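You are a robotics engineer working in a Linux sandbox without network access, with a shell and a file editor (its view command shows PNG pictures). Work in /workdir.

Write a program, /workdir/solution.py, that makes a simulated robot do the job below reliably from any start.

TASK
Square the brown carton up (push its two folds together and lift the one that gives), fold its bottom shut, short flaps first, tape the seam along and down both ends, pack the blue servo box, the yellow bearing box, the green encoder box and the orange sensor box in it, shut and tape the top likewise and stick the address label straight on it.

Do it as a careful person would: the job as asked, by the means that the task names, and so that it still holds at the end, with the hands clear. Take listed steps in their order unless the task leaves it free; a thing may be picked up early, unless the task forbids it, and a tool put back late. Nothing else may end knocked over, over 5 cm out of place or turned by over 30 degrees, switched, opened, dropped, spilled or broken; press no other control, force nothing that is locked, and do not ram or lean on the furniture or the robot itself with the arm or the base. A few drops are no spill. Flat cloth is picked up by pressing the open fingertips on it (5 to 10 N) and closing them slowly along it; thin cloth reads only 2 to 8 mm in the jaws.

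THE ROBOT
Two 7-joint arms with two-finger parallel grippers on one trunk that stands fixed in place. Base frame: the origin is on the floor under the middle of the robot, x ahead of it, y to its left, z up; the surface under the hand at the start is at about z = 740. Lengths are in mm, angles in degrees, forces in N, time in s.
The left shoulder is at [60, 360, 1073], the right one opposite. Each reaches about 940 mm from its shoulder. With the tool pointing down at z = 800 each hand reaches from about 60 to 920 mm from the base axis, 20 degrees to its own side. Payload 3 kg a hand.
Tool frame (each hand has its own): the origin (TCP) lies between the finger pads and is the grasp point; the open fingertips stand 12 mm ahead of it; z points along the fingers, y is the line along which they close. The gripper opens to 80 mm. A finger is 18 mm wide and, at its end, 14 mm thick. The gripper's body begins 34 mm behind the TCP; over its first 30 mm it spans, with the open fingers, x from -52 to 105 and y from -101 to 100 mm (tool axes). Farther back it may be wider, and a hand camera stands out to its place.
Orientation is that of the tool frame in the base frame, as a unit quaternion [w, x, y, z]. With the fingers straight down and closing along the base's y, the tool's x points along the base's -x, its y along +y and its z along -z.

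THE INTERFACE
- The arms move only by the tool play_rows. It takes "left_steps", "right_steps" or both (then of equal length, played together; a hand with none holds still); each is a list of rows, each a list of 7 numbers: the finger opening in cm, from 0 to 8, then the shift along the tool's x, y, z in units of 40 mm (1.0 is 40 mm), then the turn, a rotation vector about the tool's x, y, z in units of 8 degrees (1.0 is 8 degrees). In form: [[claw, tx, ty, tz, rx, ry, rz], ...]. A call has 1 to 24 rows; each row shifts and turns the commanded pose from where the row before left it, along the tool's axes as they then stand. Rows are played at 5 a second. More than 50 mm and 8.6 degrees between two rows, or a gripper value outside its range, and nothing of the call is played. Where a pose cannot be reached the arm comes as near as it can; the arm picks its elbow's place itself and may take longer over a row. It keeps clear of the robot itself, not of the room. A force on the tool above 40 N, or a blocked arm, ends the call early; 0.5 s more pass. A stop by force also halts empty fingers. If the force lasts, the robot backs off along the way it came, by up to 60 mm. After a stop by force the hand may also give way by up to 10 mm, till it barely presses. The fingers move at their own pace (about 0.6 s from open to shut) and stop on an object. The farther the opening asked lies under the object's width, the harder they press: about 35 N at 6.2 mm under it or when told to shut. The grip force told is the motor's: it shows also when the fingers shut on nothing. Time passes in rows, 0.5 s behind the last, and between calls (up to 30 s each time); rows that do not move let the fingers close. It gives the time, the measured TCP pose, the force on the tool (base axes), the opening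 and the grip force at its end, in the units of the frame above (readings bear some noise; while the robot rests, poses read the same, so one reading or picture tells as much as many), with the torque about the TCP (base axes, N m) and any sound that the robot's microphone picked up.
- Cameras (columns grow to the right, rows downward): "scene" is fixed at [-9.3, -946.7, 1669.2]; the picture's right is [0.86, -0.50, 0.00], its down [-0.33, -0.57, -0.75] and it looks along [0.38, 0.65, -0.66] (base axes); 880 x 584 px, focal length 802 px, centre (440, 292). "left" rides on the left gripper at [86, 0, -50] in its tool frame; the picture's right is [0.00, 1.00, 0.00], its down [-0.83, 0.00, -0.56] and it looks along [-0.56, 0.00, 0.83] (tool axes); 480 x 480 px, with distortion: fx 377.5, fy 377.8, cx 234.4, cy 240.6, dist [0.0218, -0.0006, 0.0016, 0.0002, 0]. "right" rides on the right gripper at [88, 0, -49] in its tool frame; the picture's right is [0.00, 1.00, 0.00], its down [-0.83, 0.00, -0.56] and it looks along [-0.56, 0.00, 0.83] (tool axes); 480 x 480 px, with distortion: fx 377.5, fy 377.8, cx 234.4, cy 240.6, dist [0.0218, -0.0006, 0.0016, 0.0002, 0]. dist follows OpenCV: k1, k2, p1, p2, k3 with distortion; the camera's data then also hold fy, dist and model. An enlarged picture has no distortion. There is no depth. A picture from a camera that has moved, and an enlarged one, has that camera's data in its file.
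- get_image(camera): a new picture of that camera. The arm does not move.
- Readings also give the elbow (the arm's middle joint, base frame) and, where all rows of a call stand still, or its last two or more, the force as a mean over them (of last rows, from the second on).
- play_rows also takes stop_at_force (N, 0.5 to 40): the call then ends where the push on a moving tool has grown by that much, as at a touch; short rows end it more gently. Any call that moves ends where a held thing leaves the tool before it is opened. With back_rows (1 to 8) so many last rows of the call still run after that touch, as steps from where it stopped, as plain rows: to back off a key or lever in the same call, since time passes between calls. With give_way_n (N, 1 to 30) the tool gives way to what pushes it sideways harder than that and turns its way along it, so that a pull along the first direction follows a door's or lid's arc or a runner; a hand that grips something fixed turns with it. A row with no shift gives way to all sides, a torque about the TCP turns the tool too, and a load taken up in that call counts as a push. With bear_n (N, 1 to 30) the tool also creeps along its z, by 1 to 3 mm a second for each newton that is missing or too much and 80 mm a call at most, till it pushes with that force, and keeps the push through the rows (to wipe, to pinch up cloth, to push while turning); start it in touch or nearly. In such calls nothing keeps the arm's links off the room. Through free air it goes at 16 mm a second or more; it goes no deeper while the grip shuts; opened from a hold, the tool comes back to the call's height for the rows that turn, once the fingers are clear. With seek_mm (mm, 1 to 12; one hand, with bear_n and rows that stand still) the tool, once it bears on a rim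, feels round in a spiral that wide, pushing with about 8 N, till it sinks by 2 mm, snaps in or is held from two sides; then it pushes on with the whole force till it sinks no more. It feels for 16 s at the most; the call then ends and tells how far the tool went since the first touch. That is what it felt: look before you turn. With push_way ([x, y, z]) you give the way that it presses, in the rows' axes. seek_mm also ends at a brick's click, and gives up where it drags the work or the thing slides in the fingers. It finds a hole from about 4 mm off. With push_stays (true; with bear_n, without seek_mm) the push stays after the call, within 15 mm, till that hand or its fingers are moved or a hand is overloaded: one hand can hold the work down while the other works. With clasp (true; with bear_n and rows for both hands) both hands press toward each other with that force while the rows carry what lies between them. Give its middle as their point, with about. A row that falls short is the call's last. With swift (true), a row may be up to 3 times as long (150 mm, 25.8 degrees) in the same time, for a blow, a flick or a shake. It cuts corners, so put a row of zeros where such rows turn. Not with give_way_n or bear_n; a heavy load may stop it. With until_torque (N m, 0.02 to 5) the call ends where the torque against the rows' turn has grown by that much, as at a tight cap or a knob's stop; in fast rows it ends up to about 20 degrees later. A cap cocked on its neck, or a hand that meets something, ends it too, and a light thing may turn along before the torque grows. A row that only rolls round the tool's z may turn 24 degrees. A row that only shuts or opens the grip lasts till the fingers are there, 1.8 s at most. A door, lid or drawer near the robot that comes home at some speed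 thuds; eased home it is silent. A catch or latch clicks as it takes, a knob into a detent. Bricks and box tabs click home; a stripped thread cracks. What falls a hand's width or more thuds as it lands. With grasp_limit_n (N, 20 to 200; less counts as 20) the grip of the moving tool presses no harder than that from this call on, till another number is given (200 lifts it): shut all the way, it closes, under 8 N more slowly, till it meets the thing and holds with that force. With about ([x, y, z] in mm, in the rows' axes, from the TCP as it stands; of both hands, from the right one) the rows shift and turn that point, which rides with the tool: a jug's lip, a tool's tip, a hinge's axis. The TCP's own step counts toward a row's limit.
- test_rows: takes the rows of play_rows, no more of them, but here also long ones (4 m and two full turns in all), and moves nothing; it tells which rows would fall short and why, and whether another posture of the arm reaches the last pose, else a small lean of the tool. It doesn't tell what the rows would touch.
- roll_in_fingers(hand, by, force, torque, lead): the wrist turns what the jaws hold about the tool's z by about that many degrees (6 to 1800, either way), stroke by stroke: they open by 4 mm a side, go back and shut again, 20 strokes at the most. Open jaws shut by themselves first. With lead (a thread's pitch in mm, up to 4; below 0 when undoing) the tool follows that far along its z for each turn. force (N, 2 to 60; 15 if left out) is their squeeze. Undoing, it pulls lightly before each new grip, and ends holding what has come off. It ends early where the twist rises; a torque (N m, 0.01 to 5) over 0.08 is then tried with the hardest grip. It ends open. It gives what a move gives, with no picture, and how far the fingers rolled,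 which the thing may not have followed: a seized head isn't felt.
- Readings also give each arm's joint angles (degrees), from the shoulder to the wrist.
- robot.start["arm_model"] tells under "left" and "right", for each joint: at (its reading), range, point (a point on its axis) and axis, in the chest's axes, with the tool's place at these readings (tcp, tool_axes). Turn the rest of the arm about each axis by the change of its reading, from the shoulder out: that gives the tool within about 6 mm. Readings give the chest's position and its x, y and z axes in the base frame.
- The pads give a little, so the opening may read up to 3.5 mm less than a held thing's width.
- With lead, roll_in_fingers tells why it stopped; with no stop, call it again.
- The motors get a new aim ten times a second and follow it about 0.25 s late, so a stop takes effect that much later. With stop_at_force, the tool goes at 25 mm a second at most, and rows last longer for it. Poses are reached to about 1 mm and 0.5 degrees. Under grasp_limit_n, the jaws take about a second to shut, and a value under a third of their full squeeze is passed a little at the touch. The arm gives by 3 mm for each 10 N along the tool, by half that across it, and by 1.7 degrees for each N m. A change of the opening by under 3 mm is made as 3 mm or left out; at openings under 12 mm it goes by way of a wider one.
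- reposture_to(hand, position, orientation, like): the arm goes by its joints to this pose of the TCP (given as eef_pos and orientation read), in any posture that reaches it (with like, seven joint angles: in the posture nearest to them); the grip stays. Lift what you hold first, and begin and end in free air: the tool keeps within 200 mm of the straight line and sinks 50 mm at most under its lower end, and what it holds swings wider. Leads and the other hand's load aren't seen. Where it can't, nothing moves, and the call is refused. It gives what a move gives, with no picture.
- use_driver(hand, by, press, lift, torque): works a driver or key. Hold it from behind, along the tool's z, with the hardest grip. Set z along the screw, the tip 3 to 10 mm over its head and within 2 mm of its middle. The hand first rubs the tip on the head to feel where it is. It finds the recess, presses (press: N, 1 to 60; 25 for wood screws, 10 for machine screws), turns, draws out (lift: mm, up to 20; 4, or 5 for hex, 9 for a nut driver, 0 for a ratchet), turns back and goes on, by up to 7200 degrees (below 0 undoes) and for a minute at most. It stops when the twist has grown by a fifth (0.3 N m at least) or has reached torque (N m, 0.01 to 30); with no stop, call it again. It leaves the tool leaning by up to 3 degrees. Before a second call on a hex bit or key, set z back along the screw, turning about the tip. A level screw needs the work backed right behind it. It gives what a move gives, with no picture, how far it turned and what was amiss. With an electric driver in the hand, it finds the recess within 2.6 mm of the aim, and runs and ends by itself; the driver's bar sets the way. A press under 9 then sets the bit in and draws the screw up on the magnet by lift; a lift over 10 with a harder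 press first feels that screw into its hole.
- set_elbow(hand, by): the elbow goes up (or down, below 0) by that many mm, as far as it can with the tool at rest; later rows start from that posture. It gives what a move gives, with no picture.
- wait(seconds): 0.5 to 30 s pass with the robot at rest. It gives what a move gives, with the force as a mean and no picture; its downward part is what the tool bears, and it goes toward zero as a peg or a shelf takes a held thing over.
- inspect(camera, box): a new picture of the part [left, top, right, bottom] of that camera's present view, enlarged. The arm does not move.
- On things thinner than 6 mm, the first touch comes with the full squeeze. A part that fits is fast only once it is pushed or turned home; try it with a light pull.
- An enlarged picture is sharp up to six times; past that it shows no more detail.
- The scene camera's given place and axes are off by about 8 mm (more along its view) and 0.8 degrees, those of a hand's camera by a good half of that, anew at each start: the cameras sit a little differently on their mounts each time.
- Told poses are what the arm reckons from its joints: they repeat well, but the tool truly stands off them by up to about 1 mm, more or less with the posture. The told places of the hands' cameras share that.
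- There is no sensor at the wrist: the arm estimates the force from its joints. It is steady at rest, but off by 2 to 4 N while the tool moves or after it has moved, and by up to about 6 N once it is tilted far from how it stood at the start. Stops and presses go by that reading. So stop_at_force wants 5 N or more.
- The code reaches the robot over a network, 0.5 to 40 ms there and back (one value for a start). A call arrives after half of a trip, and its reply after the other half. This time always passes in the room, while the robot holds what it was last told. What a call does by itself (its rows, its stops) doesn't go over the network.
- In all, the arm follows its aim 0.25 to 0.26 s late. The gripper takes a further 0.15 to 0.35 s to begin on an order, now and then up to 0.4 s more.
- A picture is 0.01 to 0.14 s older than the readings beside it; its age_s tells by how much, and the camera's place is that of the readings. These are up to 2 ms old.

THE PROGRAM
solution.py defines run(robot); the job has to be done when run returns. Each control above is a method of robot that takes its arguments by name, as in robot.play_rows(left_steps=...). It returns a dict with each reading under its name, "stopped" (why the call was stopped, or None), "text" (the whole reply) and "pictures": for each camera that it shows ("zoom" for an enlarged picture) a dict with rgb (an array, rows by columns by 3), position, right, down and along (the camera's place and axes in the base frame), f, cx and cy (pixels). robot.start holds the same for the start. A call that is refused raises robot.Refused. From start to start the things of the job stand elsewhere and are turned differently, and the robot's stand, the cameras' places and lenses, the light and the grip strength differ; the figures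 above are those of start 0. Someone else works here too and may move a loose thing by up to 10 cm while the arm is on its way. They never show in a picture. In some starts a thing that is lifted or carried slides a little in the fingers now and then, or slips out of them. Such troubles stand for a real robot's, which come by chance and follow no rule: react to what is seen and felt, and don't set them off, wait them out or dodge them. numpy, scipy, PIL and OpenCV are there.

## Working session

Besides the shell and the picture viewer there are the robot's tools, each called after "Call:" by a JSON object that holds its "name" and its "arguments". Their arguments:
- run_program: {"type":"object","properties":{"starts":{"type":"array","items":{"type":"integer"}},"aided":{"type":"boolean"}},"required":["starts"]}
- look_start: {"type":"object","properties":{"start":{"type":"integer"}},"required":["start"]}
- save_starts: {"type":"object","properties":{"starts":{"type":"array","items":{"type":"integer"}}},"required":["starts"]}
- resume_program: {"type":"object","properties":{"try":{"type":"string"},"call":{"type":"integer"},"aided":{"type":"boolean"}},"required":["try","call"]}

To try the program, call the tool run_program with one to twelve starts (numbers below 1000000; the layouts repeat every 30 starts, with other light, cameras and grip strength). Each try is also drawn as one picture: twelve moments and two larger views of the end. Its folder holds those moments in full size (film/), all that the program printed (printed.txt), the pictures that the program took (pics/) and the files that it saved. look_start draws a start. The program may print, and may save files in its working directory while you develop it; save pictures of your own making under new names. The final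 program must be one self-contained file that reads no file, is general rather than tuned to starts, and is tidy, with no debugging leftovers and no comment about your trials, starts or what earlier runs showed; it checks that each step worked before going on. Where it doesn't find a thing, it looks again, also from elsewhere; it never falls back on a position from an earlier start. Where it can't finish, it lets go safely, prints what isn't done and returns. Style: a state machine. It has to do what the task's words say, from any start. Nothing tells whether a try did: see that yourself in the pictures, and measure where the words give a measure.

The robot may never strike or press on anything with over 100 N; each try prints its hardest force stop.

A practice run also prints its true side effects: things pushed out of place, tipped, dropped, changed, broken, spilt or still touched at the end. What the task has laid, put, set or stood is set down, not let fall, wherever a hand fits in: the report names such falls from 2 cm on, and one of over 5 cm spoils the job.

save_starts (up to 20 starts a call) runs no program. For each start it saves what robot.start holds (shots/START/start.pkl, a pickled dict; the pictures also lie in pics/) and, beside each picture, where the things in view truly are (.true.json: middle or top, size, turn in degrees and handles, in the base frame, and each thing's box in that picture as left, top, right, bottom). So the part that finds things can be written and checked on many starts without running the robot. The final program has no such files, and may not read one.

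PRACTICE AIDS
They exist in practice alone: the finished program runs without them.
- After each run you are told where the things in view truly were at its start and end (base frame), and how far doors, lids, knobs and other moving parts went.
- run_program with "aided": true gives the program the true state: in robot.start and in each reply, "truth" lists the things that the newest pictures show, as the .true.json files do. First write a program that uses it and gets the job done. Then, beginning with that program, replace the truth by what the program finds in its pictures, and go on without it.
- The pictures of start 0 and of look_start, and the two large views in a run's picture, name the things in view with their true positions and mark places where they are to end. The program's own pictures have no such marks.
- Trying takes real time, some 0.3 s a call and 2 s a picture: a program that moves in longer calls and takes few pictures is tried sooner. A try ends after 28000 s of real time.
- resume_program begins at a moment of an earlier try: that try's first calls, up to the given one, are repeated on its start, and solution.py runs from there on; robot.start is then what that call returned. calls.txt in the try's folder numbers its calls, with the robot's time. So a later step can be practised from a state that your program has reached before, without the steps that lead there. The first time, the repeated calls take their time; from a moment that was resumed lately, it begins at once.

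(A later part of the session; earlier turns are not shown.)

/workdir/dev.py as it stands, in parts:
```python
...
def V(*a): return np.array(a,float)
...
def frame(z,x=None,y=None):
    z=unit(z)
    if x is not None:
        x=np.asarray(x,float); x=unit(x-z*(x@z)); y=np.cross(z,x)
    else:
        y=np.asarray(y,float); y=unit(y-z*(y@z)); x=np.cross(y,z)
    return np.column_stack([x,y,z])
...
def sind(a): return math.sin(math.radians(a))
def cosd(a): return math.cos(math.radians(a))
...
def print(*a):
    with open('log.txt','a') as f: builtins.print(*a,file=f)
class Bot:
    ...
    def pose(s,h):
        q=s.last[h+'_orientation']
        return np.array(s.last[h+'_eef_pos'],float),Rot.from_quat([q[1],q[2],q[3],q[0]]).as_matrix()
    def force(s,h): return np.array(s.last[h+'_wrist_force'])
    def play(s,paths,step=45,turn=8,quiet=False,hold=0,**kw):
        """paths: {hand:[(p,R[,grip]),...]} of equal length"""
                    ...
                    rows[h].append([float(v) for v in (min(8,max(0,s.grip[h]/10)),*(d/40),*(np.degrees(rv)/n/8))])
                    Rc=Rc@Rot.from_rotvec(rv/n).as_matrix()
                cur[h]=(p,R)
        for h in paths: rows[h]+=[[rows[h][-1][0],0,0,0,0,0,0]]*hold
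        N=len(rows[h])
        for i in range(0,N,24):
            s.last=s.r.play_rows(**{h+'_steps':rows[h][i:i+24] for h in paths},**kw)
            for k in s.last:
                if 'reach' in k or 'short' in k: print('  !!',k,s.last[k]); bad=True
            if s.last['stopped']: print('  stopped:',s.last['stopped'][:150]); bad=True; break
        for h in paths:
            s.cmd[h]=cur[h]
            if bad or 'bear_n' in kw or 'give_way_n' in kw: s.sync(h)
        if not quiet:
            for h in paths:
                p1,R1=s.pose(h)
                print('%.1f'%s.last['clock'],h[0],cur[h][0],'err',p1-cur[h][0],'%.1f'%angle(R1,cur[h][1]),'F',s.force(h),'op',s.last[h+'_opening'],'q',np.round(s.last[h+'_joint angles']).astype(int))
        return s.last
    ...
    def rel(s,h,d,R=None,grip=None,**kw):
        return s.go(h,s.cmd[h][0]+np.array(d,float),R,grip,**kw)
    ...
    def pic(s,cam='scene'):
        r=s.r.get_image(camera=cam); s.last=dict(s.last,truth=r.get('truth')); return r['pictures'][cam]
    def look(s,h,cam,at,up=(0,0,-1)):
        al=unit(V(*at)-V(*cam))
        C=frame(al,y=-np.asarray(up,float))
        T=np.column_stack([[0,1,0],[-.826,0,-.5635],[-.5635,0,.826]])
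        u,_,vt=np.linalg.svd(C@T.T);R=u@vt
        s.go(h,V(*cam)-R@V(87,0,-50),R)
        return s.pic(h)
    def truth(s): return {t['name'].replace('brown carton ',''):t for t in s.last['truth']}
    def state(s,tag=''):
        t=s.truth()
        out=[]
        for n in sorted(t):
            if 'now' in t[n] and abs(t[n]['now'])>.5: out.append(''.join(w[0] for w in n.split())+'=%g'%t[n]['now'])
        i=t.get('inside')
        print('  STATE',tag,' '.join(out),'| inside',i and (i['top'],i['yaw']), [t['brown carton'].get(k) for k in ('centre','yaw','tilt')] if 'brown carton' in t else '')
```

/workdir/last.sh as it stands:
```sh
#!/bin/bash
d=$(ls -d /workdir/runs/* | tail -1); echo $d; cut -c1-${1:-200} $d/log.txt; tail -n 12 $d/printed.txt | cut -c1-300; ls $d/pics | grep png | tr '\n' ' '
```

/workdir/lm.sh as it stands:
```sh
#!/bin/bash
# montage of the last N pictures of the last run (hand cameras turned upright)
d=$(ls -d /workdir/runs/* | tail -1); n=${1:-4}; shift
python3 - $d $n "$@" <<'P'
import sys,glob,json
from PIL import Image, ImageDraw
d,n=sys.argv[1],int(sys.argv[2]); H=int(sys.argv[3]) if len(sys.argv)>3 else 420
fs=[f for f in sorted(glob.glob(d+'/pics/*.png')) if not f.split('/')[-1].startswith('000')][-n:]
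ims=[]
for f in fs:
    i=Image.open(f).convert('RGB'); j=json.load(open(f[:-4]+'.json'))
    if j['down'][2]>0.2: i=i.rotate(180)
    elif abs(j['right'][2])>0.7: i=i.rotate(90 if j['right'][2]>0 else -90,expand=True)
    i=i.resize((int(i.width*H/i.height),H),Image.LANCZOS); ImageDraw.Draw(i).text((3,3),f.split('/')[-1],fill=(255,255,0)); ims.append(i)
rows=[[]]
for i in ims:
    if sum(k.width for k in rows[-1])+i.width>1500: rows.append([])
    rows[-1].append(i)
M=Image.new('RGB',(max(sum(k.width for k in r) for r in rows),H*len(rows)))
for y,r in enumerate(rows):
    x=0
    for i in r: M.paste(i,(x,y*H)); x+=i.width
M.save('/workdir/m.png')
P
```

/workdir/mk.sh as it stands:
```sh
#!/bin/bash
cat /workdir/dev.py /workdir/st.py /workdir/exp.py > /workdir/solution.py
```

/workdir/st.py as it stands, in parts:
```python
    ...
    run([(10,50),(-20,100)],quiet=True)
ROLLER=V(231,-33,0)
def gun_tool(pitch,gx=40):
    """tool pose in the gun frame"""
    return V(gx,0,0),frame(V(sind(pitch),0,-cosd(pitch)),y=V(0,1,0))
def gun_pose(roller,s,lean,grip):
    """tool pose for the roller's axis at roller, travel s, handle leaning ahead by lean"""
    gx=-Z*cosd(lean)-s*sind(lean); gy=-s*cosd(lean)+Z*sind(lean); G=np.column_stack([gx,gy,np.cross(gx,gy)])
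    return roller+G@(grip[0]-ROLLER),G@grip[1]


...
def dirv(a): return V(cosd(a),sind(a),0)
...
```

View /workdir/m.png

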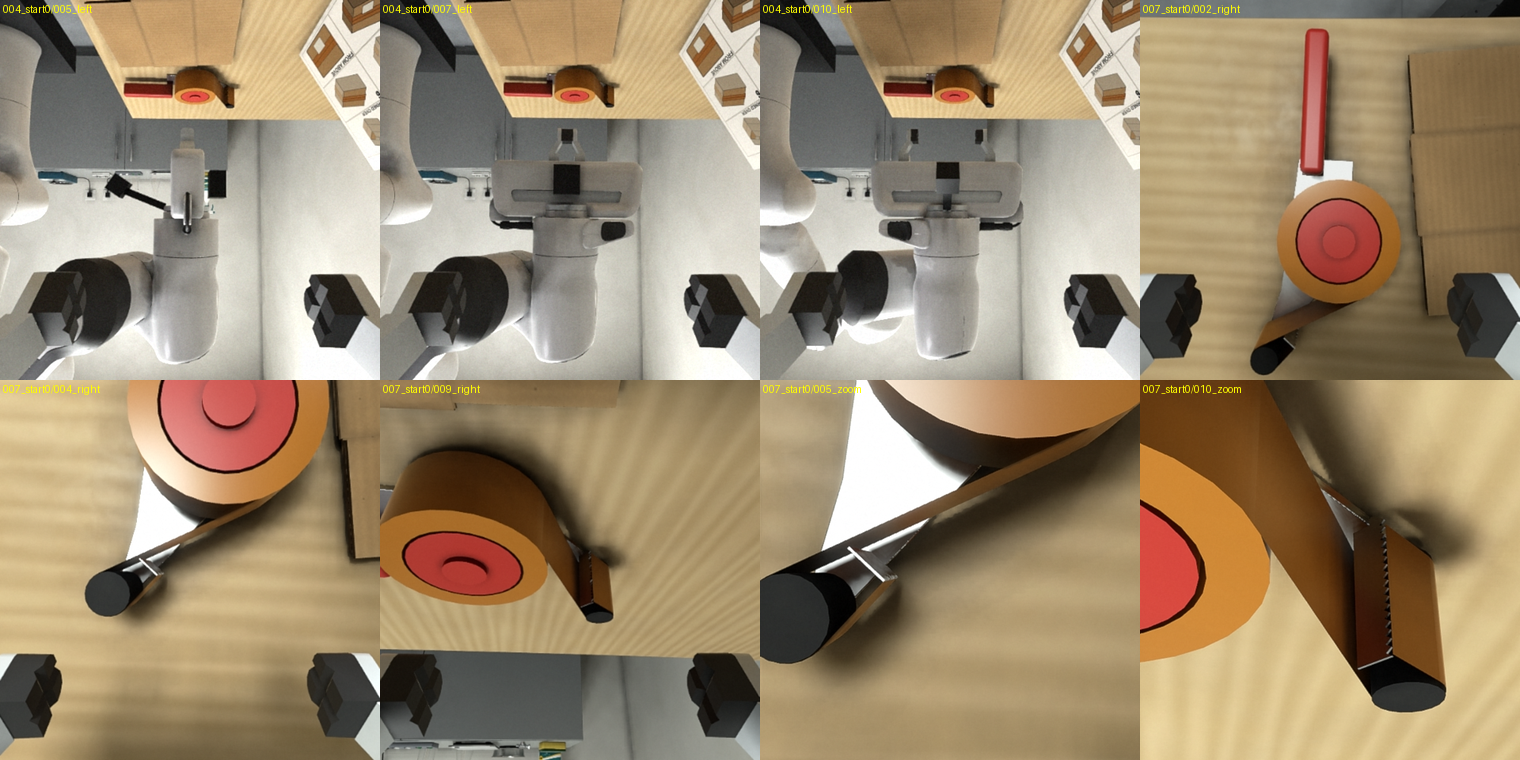

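```bash
cd /workdir
cat > exp.py <<'E'
def run(robot):
    global ROLLER
    ROLLER=V(233,-33,0)
    b=Bot(robot)
    c=V(470.5,-191,924); s=dirv(-155); g=gun_tool(0); n=np.cross(Z,s)   # n points to the right hand's side
    b.cmd['left']=(b.cmd['left'][0]-Z*4,b.cmd['left'][1]); b.grip['left']=50
    def rep(tag):
        F=b.force('right'); T=np.array(b.last['right_wrist_torque']); p,R=b.pose('right')
        ro=p+R@g[1].T@(ROLLER-g[0])-c
        print(tag,'roller %.1f %.1f'%(ro@s,ro[2]),'F s %.1f z %.1f'%(F@s,F[2]),'T %.2f'%(T@n),'op',b.last['right_opening'],b.last['right_gripper_force'],'FL',b.force('left'))
    def go(*pts,step=6): 
        b.play({'right':[gun_pose(c+s*a+Z*z,s,lean,g) for a,z,lean in pts]},step=step,turn=4,hold=2,quiet=True); rep(pts[-1])
    for d in (130,124,121,119): go((-d,-50,0))
    go((-119,-30,0)); go((-119,-5,0))
    go((-119,3,5)); go((-116,8,15)); go((-110,10,25)); go((-100,10,25)); go((-85,10,25)); go((-70,10,25))
    b.pic(); b.state()
    b.rel('left',Z*30,step=10,quiet=True); b.state('left off')
    p=c-n*55; R=frame(-Z*cosd(40)+n*sind(40),x=-n)
    b.play({'left':[(p+Z*60-n*40,R,40),(p+Z*15-R@V(9,0,12),R)]},quiet=True)
    b.go('left',p-Z*4-R@V(9,0,12),step=8,hold=2); b.state('left side')
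    for a in (-40,0,40,80,100,110): go((a,10,np.interp(a,[-70,0],[25,45])),step=8)
    b.state()
    b.pic()
    go((117,8,50)); go((121,2,55)); go((122,-10,60)); go((122,-30,60)); go((122,-55,60))
    b.state()
    b.pic()
    print([k for k in b.truth()])
E
./mk.sh
```

```text
(no output)
```

Call:
{"name": "resume_program", "arguments": {"try": "027_start0", "call": 100, "aided": true}}

```text
start 0: the program ran to its end; ended at 229 s after 29 calls; force stops 0; side effects: sp carton front bottom is still touched; sp gun is still touched; picture: runs/029_start0/film.png
truly, at the start (base frame, mm): blue servo box middle [451.0, 172.0, 769.0], turned -107.0 degrees; brown carton inside top [358.0, -162.0, 823.0], turned -86.0 degrees; yellow bearing box middle [423.0, 81.0, 763.0], turned -107.0 degrees; green encoder box middle [368.0, 197.0, 766.0], turned -107.0 degrees; orange sensor box middle [341.0, 106.0, 767.0], turned -107.0 degrees; address label middle [556.0, 138.0, 815.0], turned -76.0 degrees; label feeder middle [600.0, 149.0, 777.0], turned -76.0 degrees; picking board middle [391.0, 143.0, 744.0], turned -107.0 degrees; brown carton back top flap middle [506.0, -312.0, 751.0], turned to 0.0 degrees (shut 90.0, open 0.0); brown carton right top flap middle [504.0, -342.0, 745.0], turned to -0.0 degrees (shut 90.0, open 0.0); brown carton back wall middle [415.0, -318.0, 751.0], turned to 178.0 degrees (shut 90.0, open 0.0); brown carton right wall middle [417.0, -349.0, 745.0], turned to 2.0 degrees (shut 90.0, open 0.0); carton leaflet middle [782.0, -169.0, 873.0], turned -86.0 degrees; red tape gun middle [435.0, -515.0, 769.0], turned -2.0 degrees; brown carton front top flap middle [494.0, -152.0, 742.0], turned to 0.0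 degrees (shut 90.0, open 0.0); brown carton left top flap middle [488.0, -122.0, 748.0], turned to 0.0 degrees (shut 90.0, open 0.0)
truly, at the end (base frame, mm): brown carton middle [437.0, -117.0, 871.0], turned -155.0 degrees; brown carton inside top [471.0, -192.0, 916.0], turned -155.0 degrees; orange sensor box middle [341.0, 106.0, 767.0], turned -107.0 degrees; brown carton front bottom flap middle [454.0, -154.0, 922.0], turned to 90.3 degrees (shut 90.0, open 0.0); red tape gun middle [270.0, -284.0, 985.0], turned 26.0 degrees; brown carton right bottom flap middle [406.0, -222.0, 918.0], turned to 90.0 degrees (shut 90.0, open 0.0); brown carton back bottom flap middle [488.0, -229.0, 922.0], turned to 90.2 degrees (shut 90.0, open 0.0); brown carton right wall middle [369.0, -239.0, 871.0], turned to 89.9 degrees (shut 90.0, open 0.0); brown carton left wall middle [572.0, -145.0, 871.0], turned to 89.9 degrees (shut 90.0, open 0.0); brown carton back wall middle [505.0, -266.0, 871.0], turned to 90.1 degrees (shut 90.0, open 0.0); brown carton right top flap middle [369.0, -238.0, 784.0], turned to 0.0 degrees (shut 90.0, open 0.0); picking board middle [391.0, 143.0, 744.0], turned -107.0 degrees; carton leaflet middle [782.0, -169.0, 873.0], turned -86.0 degrees; label feeder middle [600.0, 149.0, 777.0], turned -76.0 degrees
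truly, parts that move: brown carton back top flap turns from 90 (shut) to 0 (open) degrees: 0 at the start, 0 to 1.7 on the way, 1.7 at the end; brown carton right top flap turns from 90 (shut) to 0 (open) degrees: -0 at the start, -0 to -0 on the way, 0 at the end; brown carton back wall turns from 90 (shut) to 0 (open) degrees: 178 at the start, 90.1 to 178 on the way, 90.1 at the end; brown carton right wall turns from 90 (shut) to 0 (open) degrees: 2 at the start, 2 to 89.9 on the way, 89.9 at the end; brown carton front top flap turns from 90 (shut) to 0 (open) degrees: 0 at the start, 0 to 0 on the way, 0 at the end; brown carton left top flap turns from 90 (shut) to 0 (open) degrees: 0 at the start, 0 to 0 on the way, 0 at the end; brown carton right bottom flap turns from 90 (shut) to 0 (open) degrees: 89.7 at the start, 89.7 to 90 on the way, 90 at the end; brown carton front bottom flap turns from 90 (shut) to 0 (open) degrees: 90 at the start, 90 to 90.3 on the way, 90.3 at the end
```

```bash
cd /workdir; ./last.sh; ./lm.sh 3 500
```

```text
/workdir/runs/029_start0
(-130, -50, 0) roller -129.0 -50.1 F s 4.1 z -2.8 T -0.05 op 21.8 34.9 FL [ 2.1 -1.2  8.9]
(-124, -50, 0) roller -125.7 -50.2 F s 2.9 z -3.4 T 0.26 op 21.8 35.3 FL [ 2.1 -1.3  9. ]
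(-121, -50, 0) roller -125.6 -50.2 F s -0.5 z -3.8 T 0.59 op 21.8 35.1 FL [ 1.9 -1.5  8.9]
(-119, -50, 0) roller -124.9 -50.3 F s -1.1 z -2.9 T 0.70 op 21.8 34.9 FL [ 1.5 -1.6  8.8]
(-119, -30, 0) roller -124.1 -30.8 F s -1.8 z -3.1 T 0.56 op 21.8 35.4 FL [ 0.6 -1.9  8.9]
(-119, -5, 0) roller -123.7 -5.7 F s -0.8 z -4.2 T 0.62 op 21.8 35.5 FL [ 0.3 -2.   8.9]
(-119, 3, 5) roller -121.4 4.1 F s 1.2 z 0.2 T 0.44 op 21.8 34.8 FL [ 2.3 -1.2  9. ]
(-116, 8, 15) roller -116.1 8.0 F s 3.0 z -1.3 T 0.11 op 21.8 34.9 FL [ 2.2 -0.9  9.1]
(-110, 10, 25) roller -112.4 11.5 F s 0.6 z 1.6 T 0.30 op 21.8 35.0 FL [ 2.3 -1.2  8.9]
(-100, 10, 25) roller -102.8 13.1 F s 2.8 z 7.0 T 0.33 op 21.8 34.9 FL [ 2.6 -1.3  8.3]
(-85, 10, 25) roller -88.5 12.9 F s 2.4 z 7.1 T 0.48 op 21.8 35.3 FL [ 2.7 -1.4  8.2]
  !! right hand out of reach, approached as far as the arm can row 1 (row 1: the arm would meet the other arm; short by 5.0 mm and 0.0 degrees)
(-70, 10, 25) roller -88.5 12.9 F s 2.4 z 7.3 T 0.47 op 21.8 34.6 FL [ 2.7 -1.4  8.1]
  STATE  bbf=90.3 btf=1.2 bw=90.1 fbf=90.3 lbf=90 lw=89.9 rbf=90 rw=89.9 | inside ([471.0, -191.0, 916.0], -155.0) 
  STATE left off bbf=90.3 btf=1.2 bw=90.1 fbf=90.3 lbf=90 lw=89.9 rbf=90 rw=89.9 | inside ([471.0, -191.0, 916.0], -155.0) 
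207.0 l [ 446.9 -140.4  935. ] err [-0.6  0.4  3.6] 0.3 F [2.2 0.5 9.1] op 40.1 q [ -5  34  50 121 -92   4  56]
  STATE left side bbf=90.3 btf=1.7 bw=90.1 fbf=90.3 lbf=90 lw=89.9 rbf=90 rw=89.9 | inside ([471.0, -192.0, 916.0], -155.0) 
(-40, 10, np.float64(33.57142857142857)) roller -40.1 12.3 F s 1.6 z 8.7 T 0.77 op 21.8 34.4 FL [1.9 0.8 9.1]
(0, 10, np.float64(45.0)) roller 1.1 12.0 F s 2.4 z 5.0 T 0.59 op 22.0 34.7 FL [1.9 0.8 9. ]
(40, 10, np.float64(45.0)) roller 41.8 12.1 F s 1.9 z 5.2 T 0.62 op 22.0 34.5 FL [1.8 0.7 9. ]
(80, 10, np.float64(45.0)) roller 82.9 12.1 F s 3.7 z 1.4 T 0.40 op 22.0 35.4 FL [1.6 0.8 9.1]
(100, 10, np.float64(45.0)) roller 103.6 12.2 F s 2.3 z 2.8 T 0.49 op 22.0 35.2 FL [1.7 0.7 9.1]
(110, 10, np.float64(45.0)) roller 118.4 7.7 F s 6.4 z 0.4 T -0.32 op 21.8 35.4 FL [1.8 1.  9.1]
  STATE  bbf=90.3 btf=1.6 bw=90.1 fbf=90.3 lbf=90 lw=89.9 rbf=90 rw=89.9 | inside ([471.0, -192.0, 916.0], -155.0) 
(117, 8, 50) roller 121.9 7.8 F s 4.0 z -1.8 T -0.17 op 21.8 34.9 FL [2.3 0.2 8.4]
(121, 2, 55) roller 125.1 3.1 F s 2.6 z -1.6 T -0.43 op 21.8 34.7 FL [1.9 0.4 8.3]
(122, -10, 60) roller 126.8 -9.4 F s 5.4 z -2.9 T -0.56 op 21.8 35.2 FL [2.  0.6 8.3]
(122, -30, 60) roller 127.0 -29.4 F s 3.9 z -2.8 T -0.47 op 21.8 34.9 FL [1.9 0.6 8.4]
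(122, -55, 60) roller 127.0 -53.9 F s 4.2 z -2.8 T -0.30 op 21.8 34.8 FL [1.9 0.5 8.4]
  STATE  bbf=90.2 btf=1.7 bw=90.1 fbf=90.3 lbf=90 lw=89.9 rbf=90 rw=89.9 | inside ([471.0, -192.0, 916.0], -155.0) 
['inside', 'yellow bearing box', 'orange sensor box', 'address label', 'front bottom flap', 'red tape gun', 'right bottom flap', 'left bottom flap', 'back bottom flap', 'right wall', 'left wall', 'bac
133_left.png 147_scene.png 158_scene.png 164_scene.png 
```

View /workdir/m.png

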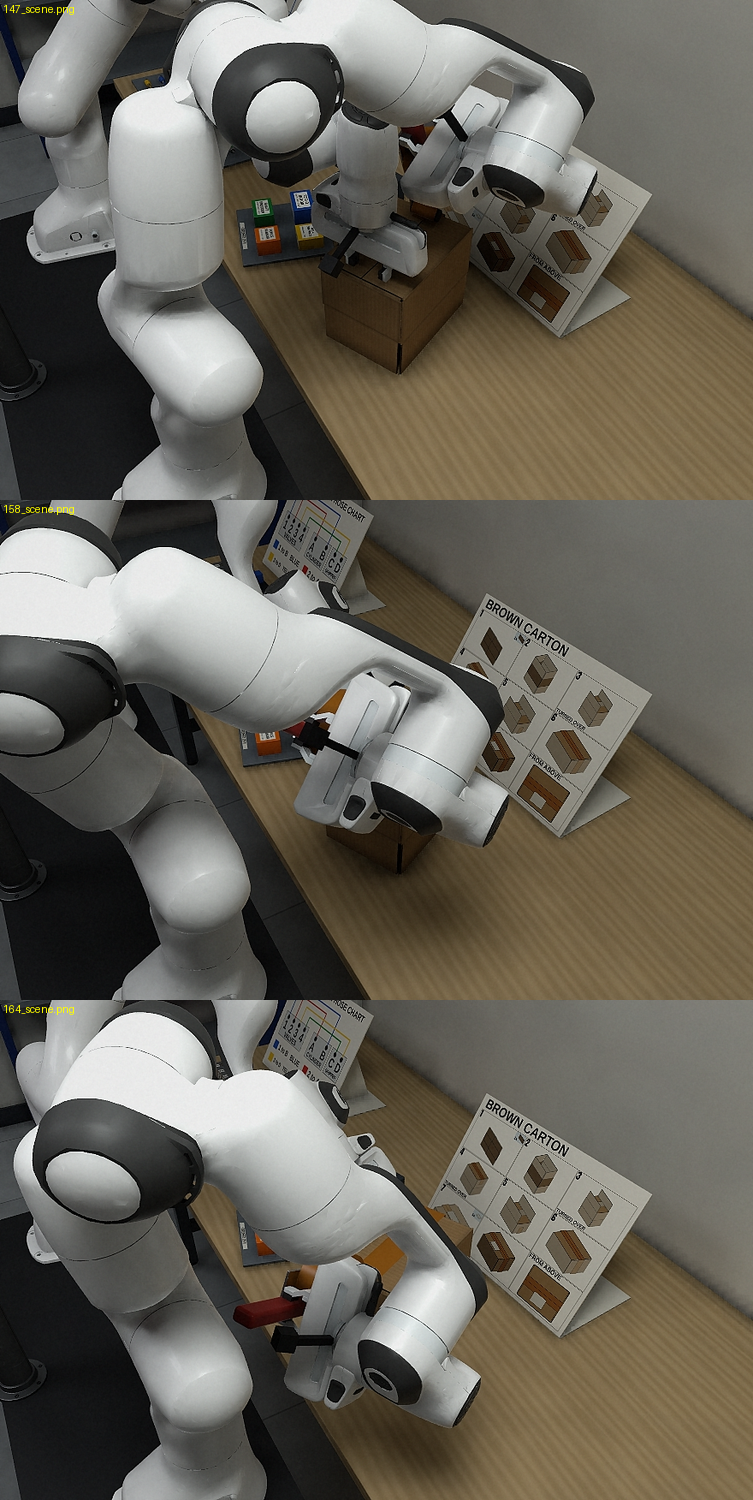

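```bash
cd /workdir; tail -4 runs/029_start0/calls.txt
python3 - <<'E'
import re
s=open('dev.py').read()
s=s.replace("""                if 'reach' in k or 'short' in k: print('  !!',k,s.last[k]); bad=True
""","""                if 'reach' in k or 'short' in k: print('  !!',k,s.last[k]); bad=True
                elif not k.startswith(('left_','right_','chest')) and k not in('clock','stopped','text','pictures','truth'): print('  ??',k,s.last[k])
""")
open('dev.py','w').write(s)
E
cat > exp.py <<'E'
def run(robot):
    global ROLLER
    ROLLER=V(233,-33,0)
    b=Bot(robot)
    c=V(470.5,-191,924); s=dirv(-155); g=gun_tool(0); n=np.cross(Z,s)   # n points to the right hand's side
    b.cmd['left']=(b.cmd['left'][0]-Z*4,b.cmd['left'][1]); b.grip['left']=40
    def rep(tag):
        F=b.force('right'); T=np.array(b.last['right_wrist_torque']); p,R=b.pose('right')
        ro=p+R@g[1].T@(ROLLER-g[0])-c
        print(tag,'roller %.1f %.1f'%(ro@s,ro[2]),'F s %.1f z %.1f'%(F@s,F[2]),'T %.2f'%(T@n),'op',b.last['right_opening'],b.last['right_gripper_force'],'FL',b.force('left'))
    def go(*pts,step=6): 
        b.play({'right':[gun_pose(c+s*a+Z*z,s,lean,g) for a,z,lean in pts]},step=step,turn=4,hold=2,quiet=True); rep(pts[-1])
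    go((122,-55,60)); go((122,-70,55)); go((122,-70,45)); go((122,-70,39)); go((124,-70,35)); go((126,-70,31)); go((128,-70,27));
    print(b.last['text'][:1500])
    go((135,-70,27)); go((160,-70,35)); go((190,-30,35))
    b.rel('left',Z*40,step=15,quiet=True)
    b.rel('left',Z*100+Y*100,quiet=True)
    b.look('left',c+s*200-n*190+Z*100,c+s*130-Z*30)
    b.pic()
    b.state()
E
./mk.sh
```

```text
126 225.2 s play_rows
127 226.9 s play_rows
128 228.9 s play_rows
129 228.9 s get_image
```

Call:
{"name": "resume_program", "arguments": {"try": "029_start0", "call": 129, "aided": true}}

```text
start 0: the program ran to its end; ended at 250 s after 15 calls; force stops 0; side effects: sp gun is still touched; picture: runs/030_start0/film.png
truly, at the start (base frame, mm): blue servo box middle [451.0, 172.0, 769.0], turned -107.0 degrees; brown carton inside top [358.0, -162.0, 823.0], turned -86.0 degrees; yellow bearing box middle [423.0, 81.0, 763.0], turned -107.0 degrees; green encoder box middle [368.0, 197.0, 766.0], turned -107.0 degrees; orange sensor box middle [341.0, 106.0, 767.0], turned -107.0 degrees; address label middle [556.0, 138.0, 815.0], turned -76.0 degrees; label feeder middle [600.0, 149.0, 777.0], turned -76.0 degrees; picking board middle [391.0, 143.0, 744.0], turned -107.0 degrees; brown carton back top flap middle [506.0, -312.0, 751.0], turned to 0.0 degrees (shut 90.0, open 0.0); brown carton right top flap middle [504.0, -342.0, 745.0], turned to -0.0 degrees (shut 90.0, open 0.0); brown carton back wall middle [415.0, -318.0, 751.0], turned to 178.0 degrees (shut 90.0, open 0.0); brown carton right wall middle [417.0, -349.0, 745.0], turned to 2.0 degrees (shut 90.0, open 0.0); carton leaflet middle [782.0, -169.0, 873.0],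 turned -86.0 degrees; red tape gun middle [435.0, -515.0, 769.0], turned -2.0 degrees; brown carton front top flap middle [494.0, -152.0, 742.0], turned to 0.0 degrees (shut 90.0, open 0.0); brown carton left top flap middle [488.0, -122.0, 748.0], turned to 0.0 degrees (shut 90.0, open 0.0)
truly, at the end (base frame, mm): brown carton middle [444.0, -112.0, 871.0], turned -153.0 degrees; brown carton inside top [481.0, -185.0, 916.0], turned -153.0 degrees; yellow bearing box middle [423.0, 81.0, 763.0], turned -107.0 degrees; green encoder box middle [368.0, 197.0, 766.0], turned -107.0 degrees; address label middle [556.0, 138.0, 815.0], turned -76.0 degrees; red tape gun middle [263.0, -288.0, 1037.0], turned 26.0 degrees; brown carton right bottom flap middle [418.0, -217.0, 918.0], turned to 90.0 degrees (shut 90.0, open 0.0); brown carton right wall middle [382.0, -236.0, 871.0], turned to 89.9 degrees (shut 90.0, open 0.0); brown carton front bottom flap middle [462.0, -148.0, 922.0], turned to 90.3 degrees (shut 90.0, open 0.0); brown carton back bottom flap middle [500.0, -221.0, 922.0], turned to 90.1 degrees (shut 90.0, open 0.0); brown carton right top flap middle [382.0, -236.0, 784.0], turned to 0.0 degrees (shut 90.0, open 0.0); brown carton back wall middle [518.0, -258.0, 871.0], turned to 90.1 degrees (shut 90.0, open 0.0); brown carton front top flap middle [444.0, -113.0, 780.0], turned to 1.0 degrees (shut 90.0, open 0.0); brown carton back top flap middle [518.0, -257.0, 780.0], turned to 0.9 degrees (shut 90.0, open 0.0); picking board middle [391.0, 143.0, 744.0], turned -107.0 degrees
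truly, parts that move: brown carton back top flap turns from 90 (shut) to 0 (open) degrees: 0 at the start, 0 to 1.7 on the way, 0.9 at the end; brown carton right top flap turns from 90 (shut) to 0 (open) degrees: -0 at the start, -0 to -0 on the way, 0 at the end; brown carton back wall turns from 90 (shut) to 0 (open) degrees: 178 at the start, 90.1 to 178 on the way, 90.1 at the end; brown carton right wall turns from 90 (shut) to 0 (open) degrees: 2 at the start, 2 to 89.9 on the way, 89.9 at the end; brown carton front top flap turns from 90 (shut) to 0 (open) degrees: 0 at the start, 0 to 1 on the way, 1 at the end; brown carton left top flap turns from 90 (shut) to 0 (open) degrees: 0 at the start, 0 to 0 on the way, 0 at the end; brown carton right bottom flap turns from 90 (shut) to 0 (open) degrees: 89.7 at the start, 89.7 to 90 on the way, 90 at the end; brown carton front bottom flap turns from 90 (shut) to 0 (open) degrees: 90 at the start, 90 to 90.3 on the way, 90.3 at the end
```

```bash
cd /workdir; ./last.sh; ./lm.sh 2 500
```

```text
/workdir/runs/030_start0
  ?? right joints allow a turn about the tool's z of [160.0, -240.0]
(122, -55, 60) roller 125.4 -57.5 F s 7.5 z -1.8 T -0.83 op 21.8 35.0 FL [3.3 1.  8.2]
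  ?? right joints allow a turn about the tool's z of [150.0, -170.0]
(122, -70, 55) roller 125.3 -72.5 F s 7.2 z -2.8 T -0.93 op 22.0 35.2 FL [3.4 0.8 8.2]
  ?? right joints allow a turn about the tool's z of [140.0, -250.0]
(122, -70, 45) roller 124.4 -71.3 F s 9.1 z -3.2 T -0.80 op 22.0 35.3 FL [3.4 1.  8.2]
  ?? right joints allow a turn about the tool's z of [130.0, -260.0]
(122, -70, 39) roller 127.9 -70.7 F s 15.0 z 1.8 T -0.75 op 22.0 34.7 FL [7.2 2.9 7.7]
  ?? right joints allow a turn about the tool's z of [130.0, -200.0]
(124, -70, 35) roller 129.7 -69.9 F s 16.3 z 4.8 T -0.83 op 22.1 35.3 FL [6.4 3.3 7.4]
  ?? right joints allow a turn about the tool's z of [120.0, -270.0]
(126, -70, 31) roller 132.4 -68.6 F s 18.2 z 7.9 T -0.93 op 22.2 34.9 FL [6.8 2.9 7.4]
  ?? right joints allow a turn about the tool's z of [120.0, -210.0]
(128, -70, 27) roller 132.8 -67.7 F s 16.2 z 7.2 T -0.72 op 22.3 34.6 FL [5.5 3.1 7.6]
clock: 239.3
left_eef_pos: [448.4, -138.1, 938.6]
left_orientation: [0.291, 0.502, 0.794, -0.183]
left_wrist_force: [5.5, 3.1, 7.6]
left_mean force: [5.98, 3.18, 7.92]
left_wrist_torque: [-0.03, 0.18, -0.2]
left_opening: 39.8
left_gripper_force: 0.0
left_joint angles: [-5.5, 34.4, 49.9, 120.7, -91.7, 4.5, 56.2]
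left_elbow: [287.0, 319.2, 1303.9]
right_eef_pos: [299.6, -270.4, 1044.0]
right_orientation: [-0.497, 0.232, 0.667, 0.504]
right_wrist_force: [-13.7, -9.0, 7.2]
right_mean force: [-13.77, -9.02, 7.51]
right_wrist_torque: [-0.62, 0.5, -0.46]
right_opening: 22.3
right_gripper_force: 34.6
right_joint angles: [7.0, -9.6, -28.0, 155.3, 47.6, 110.6, 1.0]
right_elbow: [84.0, -395.9, 1397.1]
right joints allow a turn about the tool's z of: [120.0, -210.0]
chest position: [-0.4, -0.0, 1072.9]
chest axes: [[1.0, 0.0, 0.0004], [0.0, 1.0, 0.0], [-0.0004, 0.0, 1.0]]
  ?? right joints allow a turn about the tool's z of [120.0, -210.0]
(135, -70, 27) roller 136.2 -70.7 F s 4.2 z -1.5 T -0.18 op 22.1 34.7 FL [5.3 2.4 7.9]
  ?? right joints allow a turn about the tool's z of [130.0, -270.0]
(160, -70, 35) roller 160.6 -70.4 F s 3.5 z -2.4 T -0.23 op 22.0 34.8 FL [4.3 1.7 7.6]
  ?? right joints allow a turn about the tool's z of [130.0, -130.0]
  ?? heard snap
(190, -30, 35) roller 190.6 -30.2 F s 2.5 z -4.6 T -0.27 op 22.0 34.7 FL [4.4 1.8 7.8]
  ?? left joints allow a turn about the tool's z of [250.0, -190.0]
  ?? left joints allow a turn about the tool's z of [230.0, -170.0]
  ?? left joints allow a turn about the tool's z of [280.0, -70.0]
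250.4 l [ 279.7 -173.5 1012. ] err [1.1 0.1 0.9] 0.4 F [ 1.7 -0.4  0. ] op 40.0 q [ -9   9  78 131 -35  30  50]
  STATE  bbf=90.1 btf=0.9 bw=90.1 fbf=90.3 ftf=1 lbf=90 lw=89.9 rbf=90 rw=89.9 | inside ([481.0, -185.0, 916.0], -153.0) [[444.0, -112.0, 871.0], -153.0, 90]
167_scene.png 182_left.png 183_scene.png 
```

View /workdir/m.png

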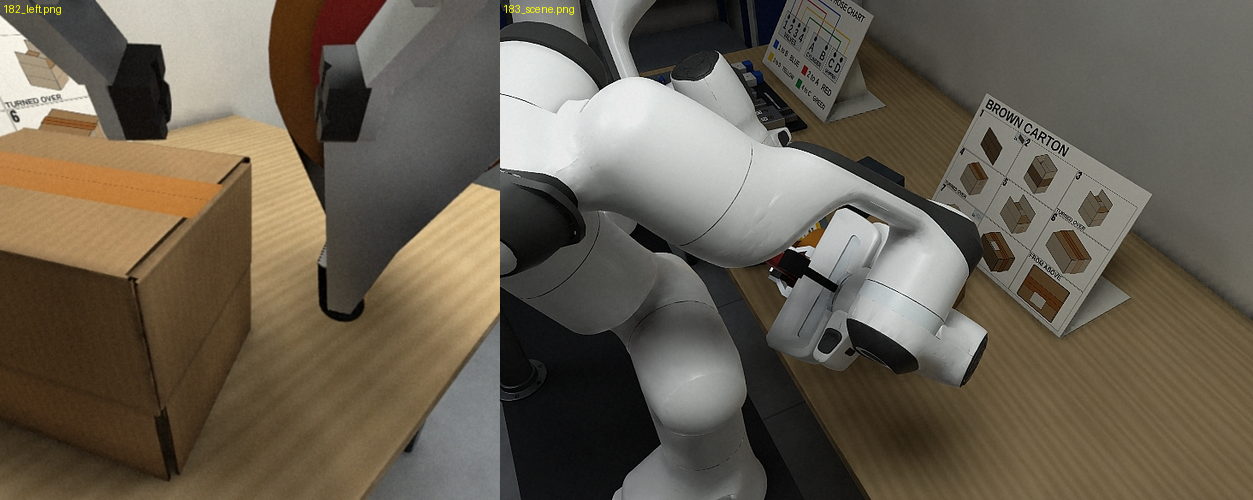

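```bash
cd /workdir; sed -i "s/elif not k.startswith(('left_','right_','chest'))/elif not k.startswith(('left','right','chest'))/" dev.py; tail -16 runs/030_start0/calls.txt | tr '\n' ';'
cat > exp.py <<'E'
def run(robot):
    b=Bot(robot)
    c=V(481,-185,924); s=dirv(-153); n=np.cross(Z,s)
    b.rel('right',V(50,-200,100),quiet=True)
    b.look('left',c+s*260-n*90+Z*60,c+s*114-Z*40)
    b.rel('left',Z*150,quiet=True)
    b.look('left',c+Z*300-n*60,c)
    b.pic()
E
./mk.sh
```

```text
129 228.9 s get_image;130 230.1 s play_rows;131 231.4 s play_rows;132 233.5 s play_rows;133 235.3 s play_rows;134 236.6 s play_rows;135 237.9 s play_rows;136 239.3 s play_rows;137 240.6 s play_rows;138 243.3 s play_rows;139 246.1 s play_rows;140 247.2 s play_rows;141 248.5 s play_rows;142 250.4 s play_rows;143 250.4 s get_image;144 250.4 s get_image;
```

Call:
{"name": "resume_program", "arguments": {"try": "030_start0", "call": 144, "aided": true}}

```text
start 0: the program ran to its end; ended at 258 s after 7 calls; force stops 0; side effects: sp gun is still touched; picture: runs/031_start0/film.png
truly, at the start (base frame, mm): blue servo box middle [451.0, 172.0, 769.0], turned -107.0 degrees; brown carton inside top [358.0, -162.0, 823.0], turned -86.0 degrees; yellow bearing box middle [423.0, 81.0, 763.0], turned -107.0 degrees; green encoder box middle [368.0, 197.0, 766.0], turned -107.0 degrees; orange sensor box middle [341.0, 106.0, 767.0], turned -107.0 degrees; address label middle [556.0, 138.0, 815.0], turned -76.0 degrees; label feeder middle [600.0, 149.0, 777.0], turned -76.0 degrees; picking board middle [391.0, 143.0, 744.0], turned -107.0 degrees; brown carton back top flap middle [506.0, -312.0, 751.0], turned to 0.0 degrees (shut 90.0, open 0.0);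 brown carton right top flap middle [504.0, -342.0, 745.0], turned to -0.0 degrees (shut 90.0, open 0.0); brown carton back wall middle [415.0, -318.0, 751.0], turned to 178.0 degrees (shut 90.0, open 0.0); brown carton right wall middle [417.0, -349.0, 745.0], turned to 2.0 degrees (shut 90.0, open 0.0); carton leaflet middle [782.0, -169.0, 873.0], turned -86.0 degrees; red tape gun middle [435.0, -515.0, 769.0], turned -2.0 degrees; brown carton front top flap middle [494.0, -152.0, 742.0], turned to 0.0 degrees (shut 90.0, open 0.0); brown carton left top flap middle [488.0, -122.0, 748.0], turned to 0.0 degrees (shut 90.0, open 0.0)
truly, at the end (base frame, mm): brown carton middle [444.0, -112.0, 871.0], turned -153.0 degrees; blue servo box middle [451.0, 172.0, 769.0], turned -107.0 degrees; brown carton inside top [481.0, -185.0, 916.0], turned -153.0 degrees; yellow bearing box middle [423.0, 81.0, 763.0], turned -107.0 degrees; green encoder box middle [368.0, 197.0, 766.0], turned -107.0 degrees; orange sensor box middle [341.0, 106.0, 767.0], turned -107.0 degrees; red tape gun middle [314.0, -488.0, 1137.0], turned 26.0 degrees; brown carton front bottom flap middle [462.0, -148.0, 922.0], turned to 90.3 degrees (shut 90.0, open 0.0); brown carton back bottom flap middle [500.0, -221.0, 922.0], turned to 90.1 degrees (shut 90.0, open 0.0); brown carton right bottom flap middle [418.0, -217.0, 918.0], turned to 90.0 degrees (shut 90.0, open 0.0); brown carton left bottom flap middle [544.0, -152.0, 918.0], turned to 90.0 degrees (shut 90.0, open 0.0); brown carton right wall middle [382.0, -236.0, 871.0], turned to 89.9 degrees (shut 90.0, open 0.0); brown carton back wall middle [518.0, -258.0, 871.0], turned to 90.1 degrees (shut 90.0, open 0.0); brown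 carton left wall middle [581.0, -134.0, 871.0], turned to 89.9 degrees (shut 90.0, open 0.0); brown carton right top flap middle [382.0, -236.0, 784.0], turned to 0.0 degrees (shut 90.0, open 0.0)
truly, parts that move: brown carton back top flap turns from 90 (shut) to 0 (open) degrees: 0 at the start, 0 to 0.9 on the way, 0.9 at the end; brown carton right top flap turns from 90 (shut) to 0 (open) degrees: -0 at the start, -0 to -0 on the way, 0 at the end; brown carton back wall turns from 90 (shut) to 0 (open) degrees: 178 at the start, 90.1 to 178 on the way, 90.1 at the end; brown carton right wall turns from 90 (shut) to 0 (open) degrees: 2 at the start, 2 to 89.9 on the way, 89.9 at the end; brown carton front top flap turns from 90 (shut) to 0 (open) degrees: 0 at the start, 0 to 1 on the way, 1 at the end; brown carton left top flap turns from 90 (shut) to 0 (open) degrees: 0 at the start, 0 to 0 on the way, -0 at the end; brown carton front bottom flap turns from 90 (shut) to 0 (open) degrees: 90.3 at the start, 90.3 to 90.3 on the way, 90.3 at the end; brown carton right bottom flap turns from 90 (shut) to 0 (open) degrees: 90 at the start, 90 to 90 on the way, 90 at the end
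```

```bash
cd /workdir; ./last.sh; ./lm.sh 3 420
```

```text
/workdir/runs/031_start0
253.9 l [ 308.2 -231.   976.2] err [-0.2  0.7  0.2] 0.5 F [ 1.1  1.7 -0.1] op 40.0 q [ 28  26  49 110 -56  56 102]
  !! left hand out of reach, approached as far as the arm can row 9 (row 9: the arm is stretched; short by 5.0 mm and 2.0 degrees)
258.0 l [ 481.3 -185.5 1144. ] err [-23.1  -4.5  -1.8] 9.7 F [0.9 0.2 0.3] op 40.0 q [ 40  54  49  31 -40 121   8]
185_scene.png 188_left.png 191_left.png 192_scene.png 
```

View /workdir/m.png

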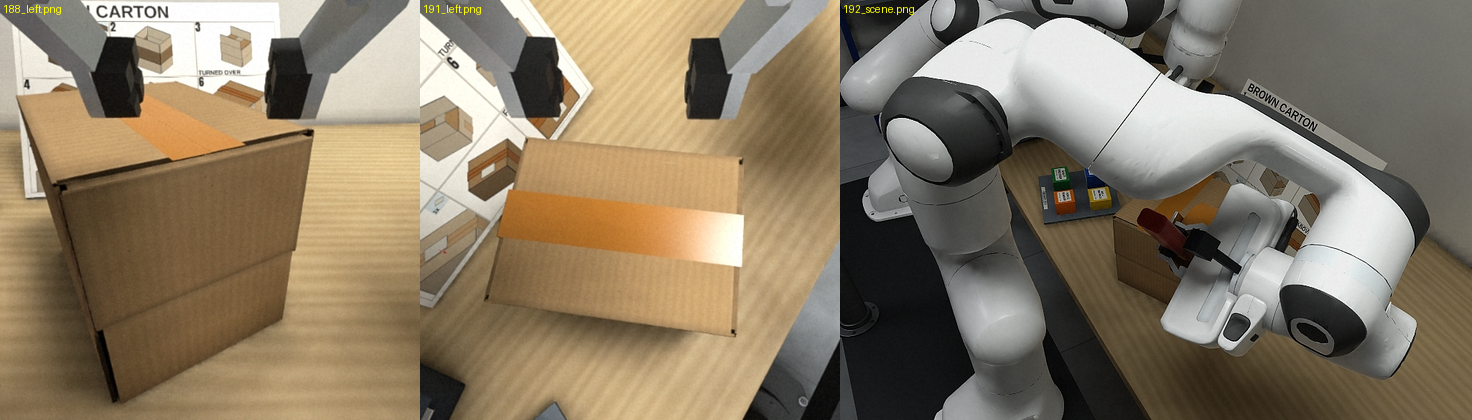

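```bash
cd /workdir; cat >> st.py <<'E'
class Tape:
    def __init__(t,b,c,s,gx=40):
        t.b=b; t.c=c; t.s=s; t.n=np.cross(Z,s); t.g=gun_tool(0,gx)
    def rep(t,tag):
        b,g,s,n=t.b,t.g,t.s,t.n
        F=b.force('right'); T=np.array(b.last['right_wrist_torque']); p,R=b.pose('right')
        ro=p+R@g[1].T@(ROLLER-g[0])-t.c
        print(tag,'roller %.1f %.1f'%(ro@s,ro[2]),'F s %.1f z %.1f'%(F@s,F[2]),'T %.2f'%(T@n),'op',b.last['right_opening'],'FL',b.force('left'))
    def go(t,*pts,step=6,turn=4):
        t.b.play({'right':[gun_pose(t.c+t.s*a+Z*z,t.s,lean,t.g) for a,z,lean in pts]},step=step,turn=turn,hold=2,quiet=True); t.rep(pts[-1])
E
sed -i 's/^ROLLER=V(231,-33,0)/ROLLER=V(233,-33,0)/' st.py
cat > exp.py <<'E'
def run(robot):
    b=Bot(robot)
    c=V(471,-192,924); s=dirv(-155); t=Tape(b,c,s); n=t.n; go=t.go
    go((126,-55,60))
    b.rel('left',Z*40,step=15,quiet=True)
    b.rel('left',Z*40-n*100,quiet=True)
    b.look('left',c+s*210-n*190+Z*20,c+s*125-Z*20)
    for p in ((126,-55,50),(127,-55,42),(140,-55,42),(160,-55,42),(180,-55,42)):
        go(p); b.pic('left'); b.state()
E
./mk.sh
```

```text
(no output)
```

Call:
{"name": "resume_program", "arguments": {"try": "029_start0", "call": 129, "aided": true}}

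```text
start 0: the program ran to its end; ended at 243 s after 15 calls; force stops 0; side effects: sp gun is still touched; picture: runs/032_start0/film.png
truly, at the start (base frame, mm): blue servo box middle [451.0, 172.0, 769.0], turned -107.0 degrees; brown carton inside top [358.0, -162.0, 823.0], turned -86.0 degrees; yellow bearing box middle [423.0, 81.0, 763.0], turned -107.0 degrees; green encoder box middle [368.0, 197.0, 766.0], turned -107.0 degrees; orange sensor box middle [341.0, 106.0, 767.0], turned -107.0 degrees; address label middle [556.0, 138.0, 815.0], turned -76.0 degrees; label feeder middle [600.0, 149.0, 777.0], turned -76.0 degrees; picking board middle [391.0, 143.0, 744.0], turned -107.0 degrees; brown carton back top flap middle [506.0, -312.0, 751.0], turned to 0.0 degrees (shut 90.0, open 0.0); brown carton right top flap middle [504.0, -342.0, 745.0], turned to -0.0 degrees (shut 90.0, open 0.0); brown carton back wall middle [415.0, -318.0, 751.0], turned to 178.0 degrees (shut 90.0, open 0.0); brown carton right wall middle [417.0, -349.0, 745.0], turned to 2.0 degrees (shut 90.0, open 0.0); carton leaflet middle [782.0, -169.0, 873.0], turned -86.0 degrees; red tape gun middle [435.0, -515.0, 769.0], turned -2.0 degrees; brown carton front top flap middle [494.0, -152.0, 742.0], turned to 0.0 degrees (shut 90.0, open 0.0); brown carton left top flap middle [488.0, -122.0, 748.0], turned to 0.0 degrees (shut 90.0, open 0.0)
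truly, at the end (base frame, mm): brown carton middle [439.0, -116.0, 871.0], turned -155.0 degrees; red tape gun middle [258.0, -291.0, 1007.0], turned 25.0 degrees; brown carton right bottom flap middle [409.0, -220.0, 918.0], turned to 90.0 degrees (shut 90.0, open 0.0); brown carton right wall middle [372.0, -238.0, 871.0], turned to 89.9 degrees (shut 90.0, open 0.0); brown carton front bottom flap middle [456.0, -153.0, 922.0], turned to 90.3 degrees (shut 90.0, open 0.0); brown carton right top flap middle [372.0, -238.0, 784.0], turned to 0.0 degrees (shut 90.0, open 0.0); brown carton back bottom flap middle [491.0, -228.0, 922.0], turned to 90.2 degrees (shut 90.0, open 0.0); brown carton front top flap middle [439.0, -117.0, 780.0], turned to 0.9 degrees (shut 90.0, open 0.0); brown carton back wall middle [508.0, -265.0, 871.0], turned to 90.1 degrees (shut 90.0, open 0.0)
truly, parts that move: brown carton back top flap turns from 90 (shut) to 0 (open) degrees: 0 at the start, 0 to 0 on the way, 0 at the end; brown carton right top flap turns from 90 (shut) to 0 (open) degrees: -0 at the start, -0 to -0 on the way, 0 at the end; brown carton back wall turns from 90 (shut) to 0 (open) degrees: 178 at the start, 90.1 to 178 on the way, 90.1 at the end; brown carton right wall turns from 90 (shut) to 0 (open) degrees: 2 at the start, 2 to 89.9 on the way, 89.9 at the end; brown carton front top flap turns from 90 (shut) to 0 (open) degrees: 0 at the start, 0 to 0.9 on the way, 0.9 at the end; brown carton left top flap turns from 90 (shut) to 0 (open) degrees: 0 at the start, 0 to 0 on the way, 0 at the end; brown carton front bottom flap turns from 90 (shut) to 0 (open) degrees: 90.3 at the start, 90.3 to 90.3 on the way, 90.3 at the end; brown carton right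 bottom flap turns from 90 (shut) to 0 (open) degrees: 90 at the start, 90 to 90 on the way, 90 at the end
```

```bash
cd /workdir; ./last.sh; ./lm.sh 6 480
```

```text
/workdir/runs/032_start0
(126, -55, 60) roller 127.0 -55.8 F s 5.7 z -1.9 T -0.58 op 21.8 FL [2.1 0.3 8.3]
234.2 l [ 273.7 -172.   969.9] err [ 0.8  0.6 -3.3] 0.3 F [ 1.8 -1.  -0.6] op 40.0 q [-34 -30 104 144 -11  -9  52]
(126, -55, 50) roller 125.9 -55.5 F s 2.7 z -2.3 T -0.35 op 21.8 FL [ 1.5 -0.9 -0.6]
  STATE  bbf=90.2 bw=90.1 fbf=90.3 ftf=0.9 rbf=90 rw=89.9 | inside None [[439.0, -116.0, 871.0], -155.0, 90]
(127, -55, 42) roller 126.4 -54.6 F s 3.8 z -2.0 T -0.21 op 21.8 FL [ 1.8 -0.9 -0.2]
  STATE  bbf=90.2 bw=90.1 fbf=90.3 ftf=0.9 rbf=90 rw=89.9 | inside None [[439.0, -116.0, 871.0], -155.0, 90]
(140, -55, 42) roller 139.5 -54.4 F s 4.2 z -1.3 T -0.13 op 21.8 FL [ 1.9 -1.  -0.3]
  STATE  bbf=90.2 bw=90.1 fbf=90.3 ftf=0.9 rbf=90 rw=89.9 | inside None [[439.0, -116.0, 871.0], -155.0, 90]
(160, -55, 42) roller 159.1 -54.7 F s 2.1 z -1.9 T -0.05 op 21.8 FL [ 2.3 -0.5 -0.4]
  STATE  bbf=90.2 bw=90.1 fbf=90.3 ftf=0.9 rbf=90 rw=89.9 | inside None [[439.0, -116.0, 871.0], -155.0, 90]
(180, -55, 42) roller 179.0 -54.7 F s 3.1 z -1.8 T -0.17 op 21.8 FL [ 1.8 -0.9 -0.1]
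  STATE  bbf=90.2 bw=90.1 fbf=90.3 ftf=0.9 rbf=90 rw=89.9 | inside None [[439.0, -116.0, 871.0], -155.0, 90]
168_scene.png 173_left.png 175_left.png 177_left.png 179_left.png 182_left.png 184_left.png 
```

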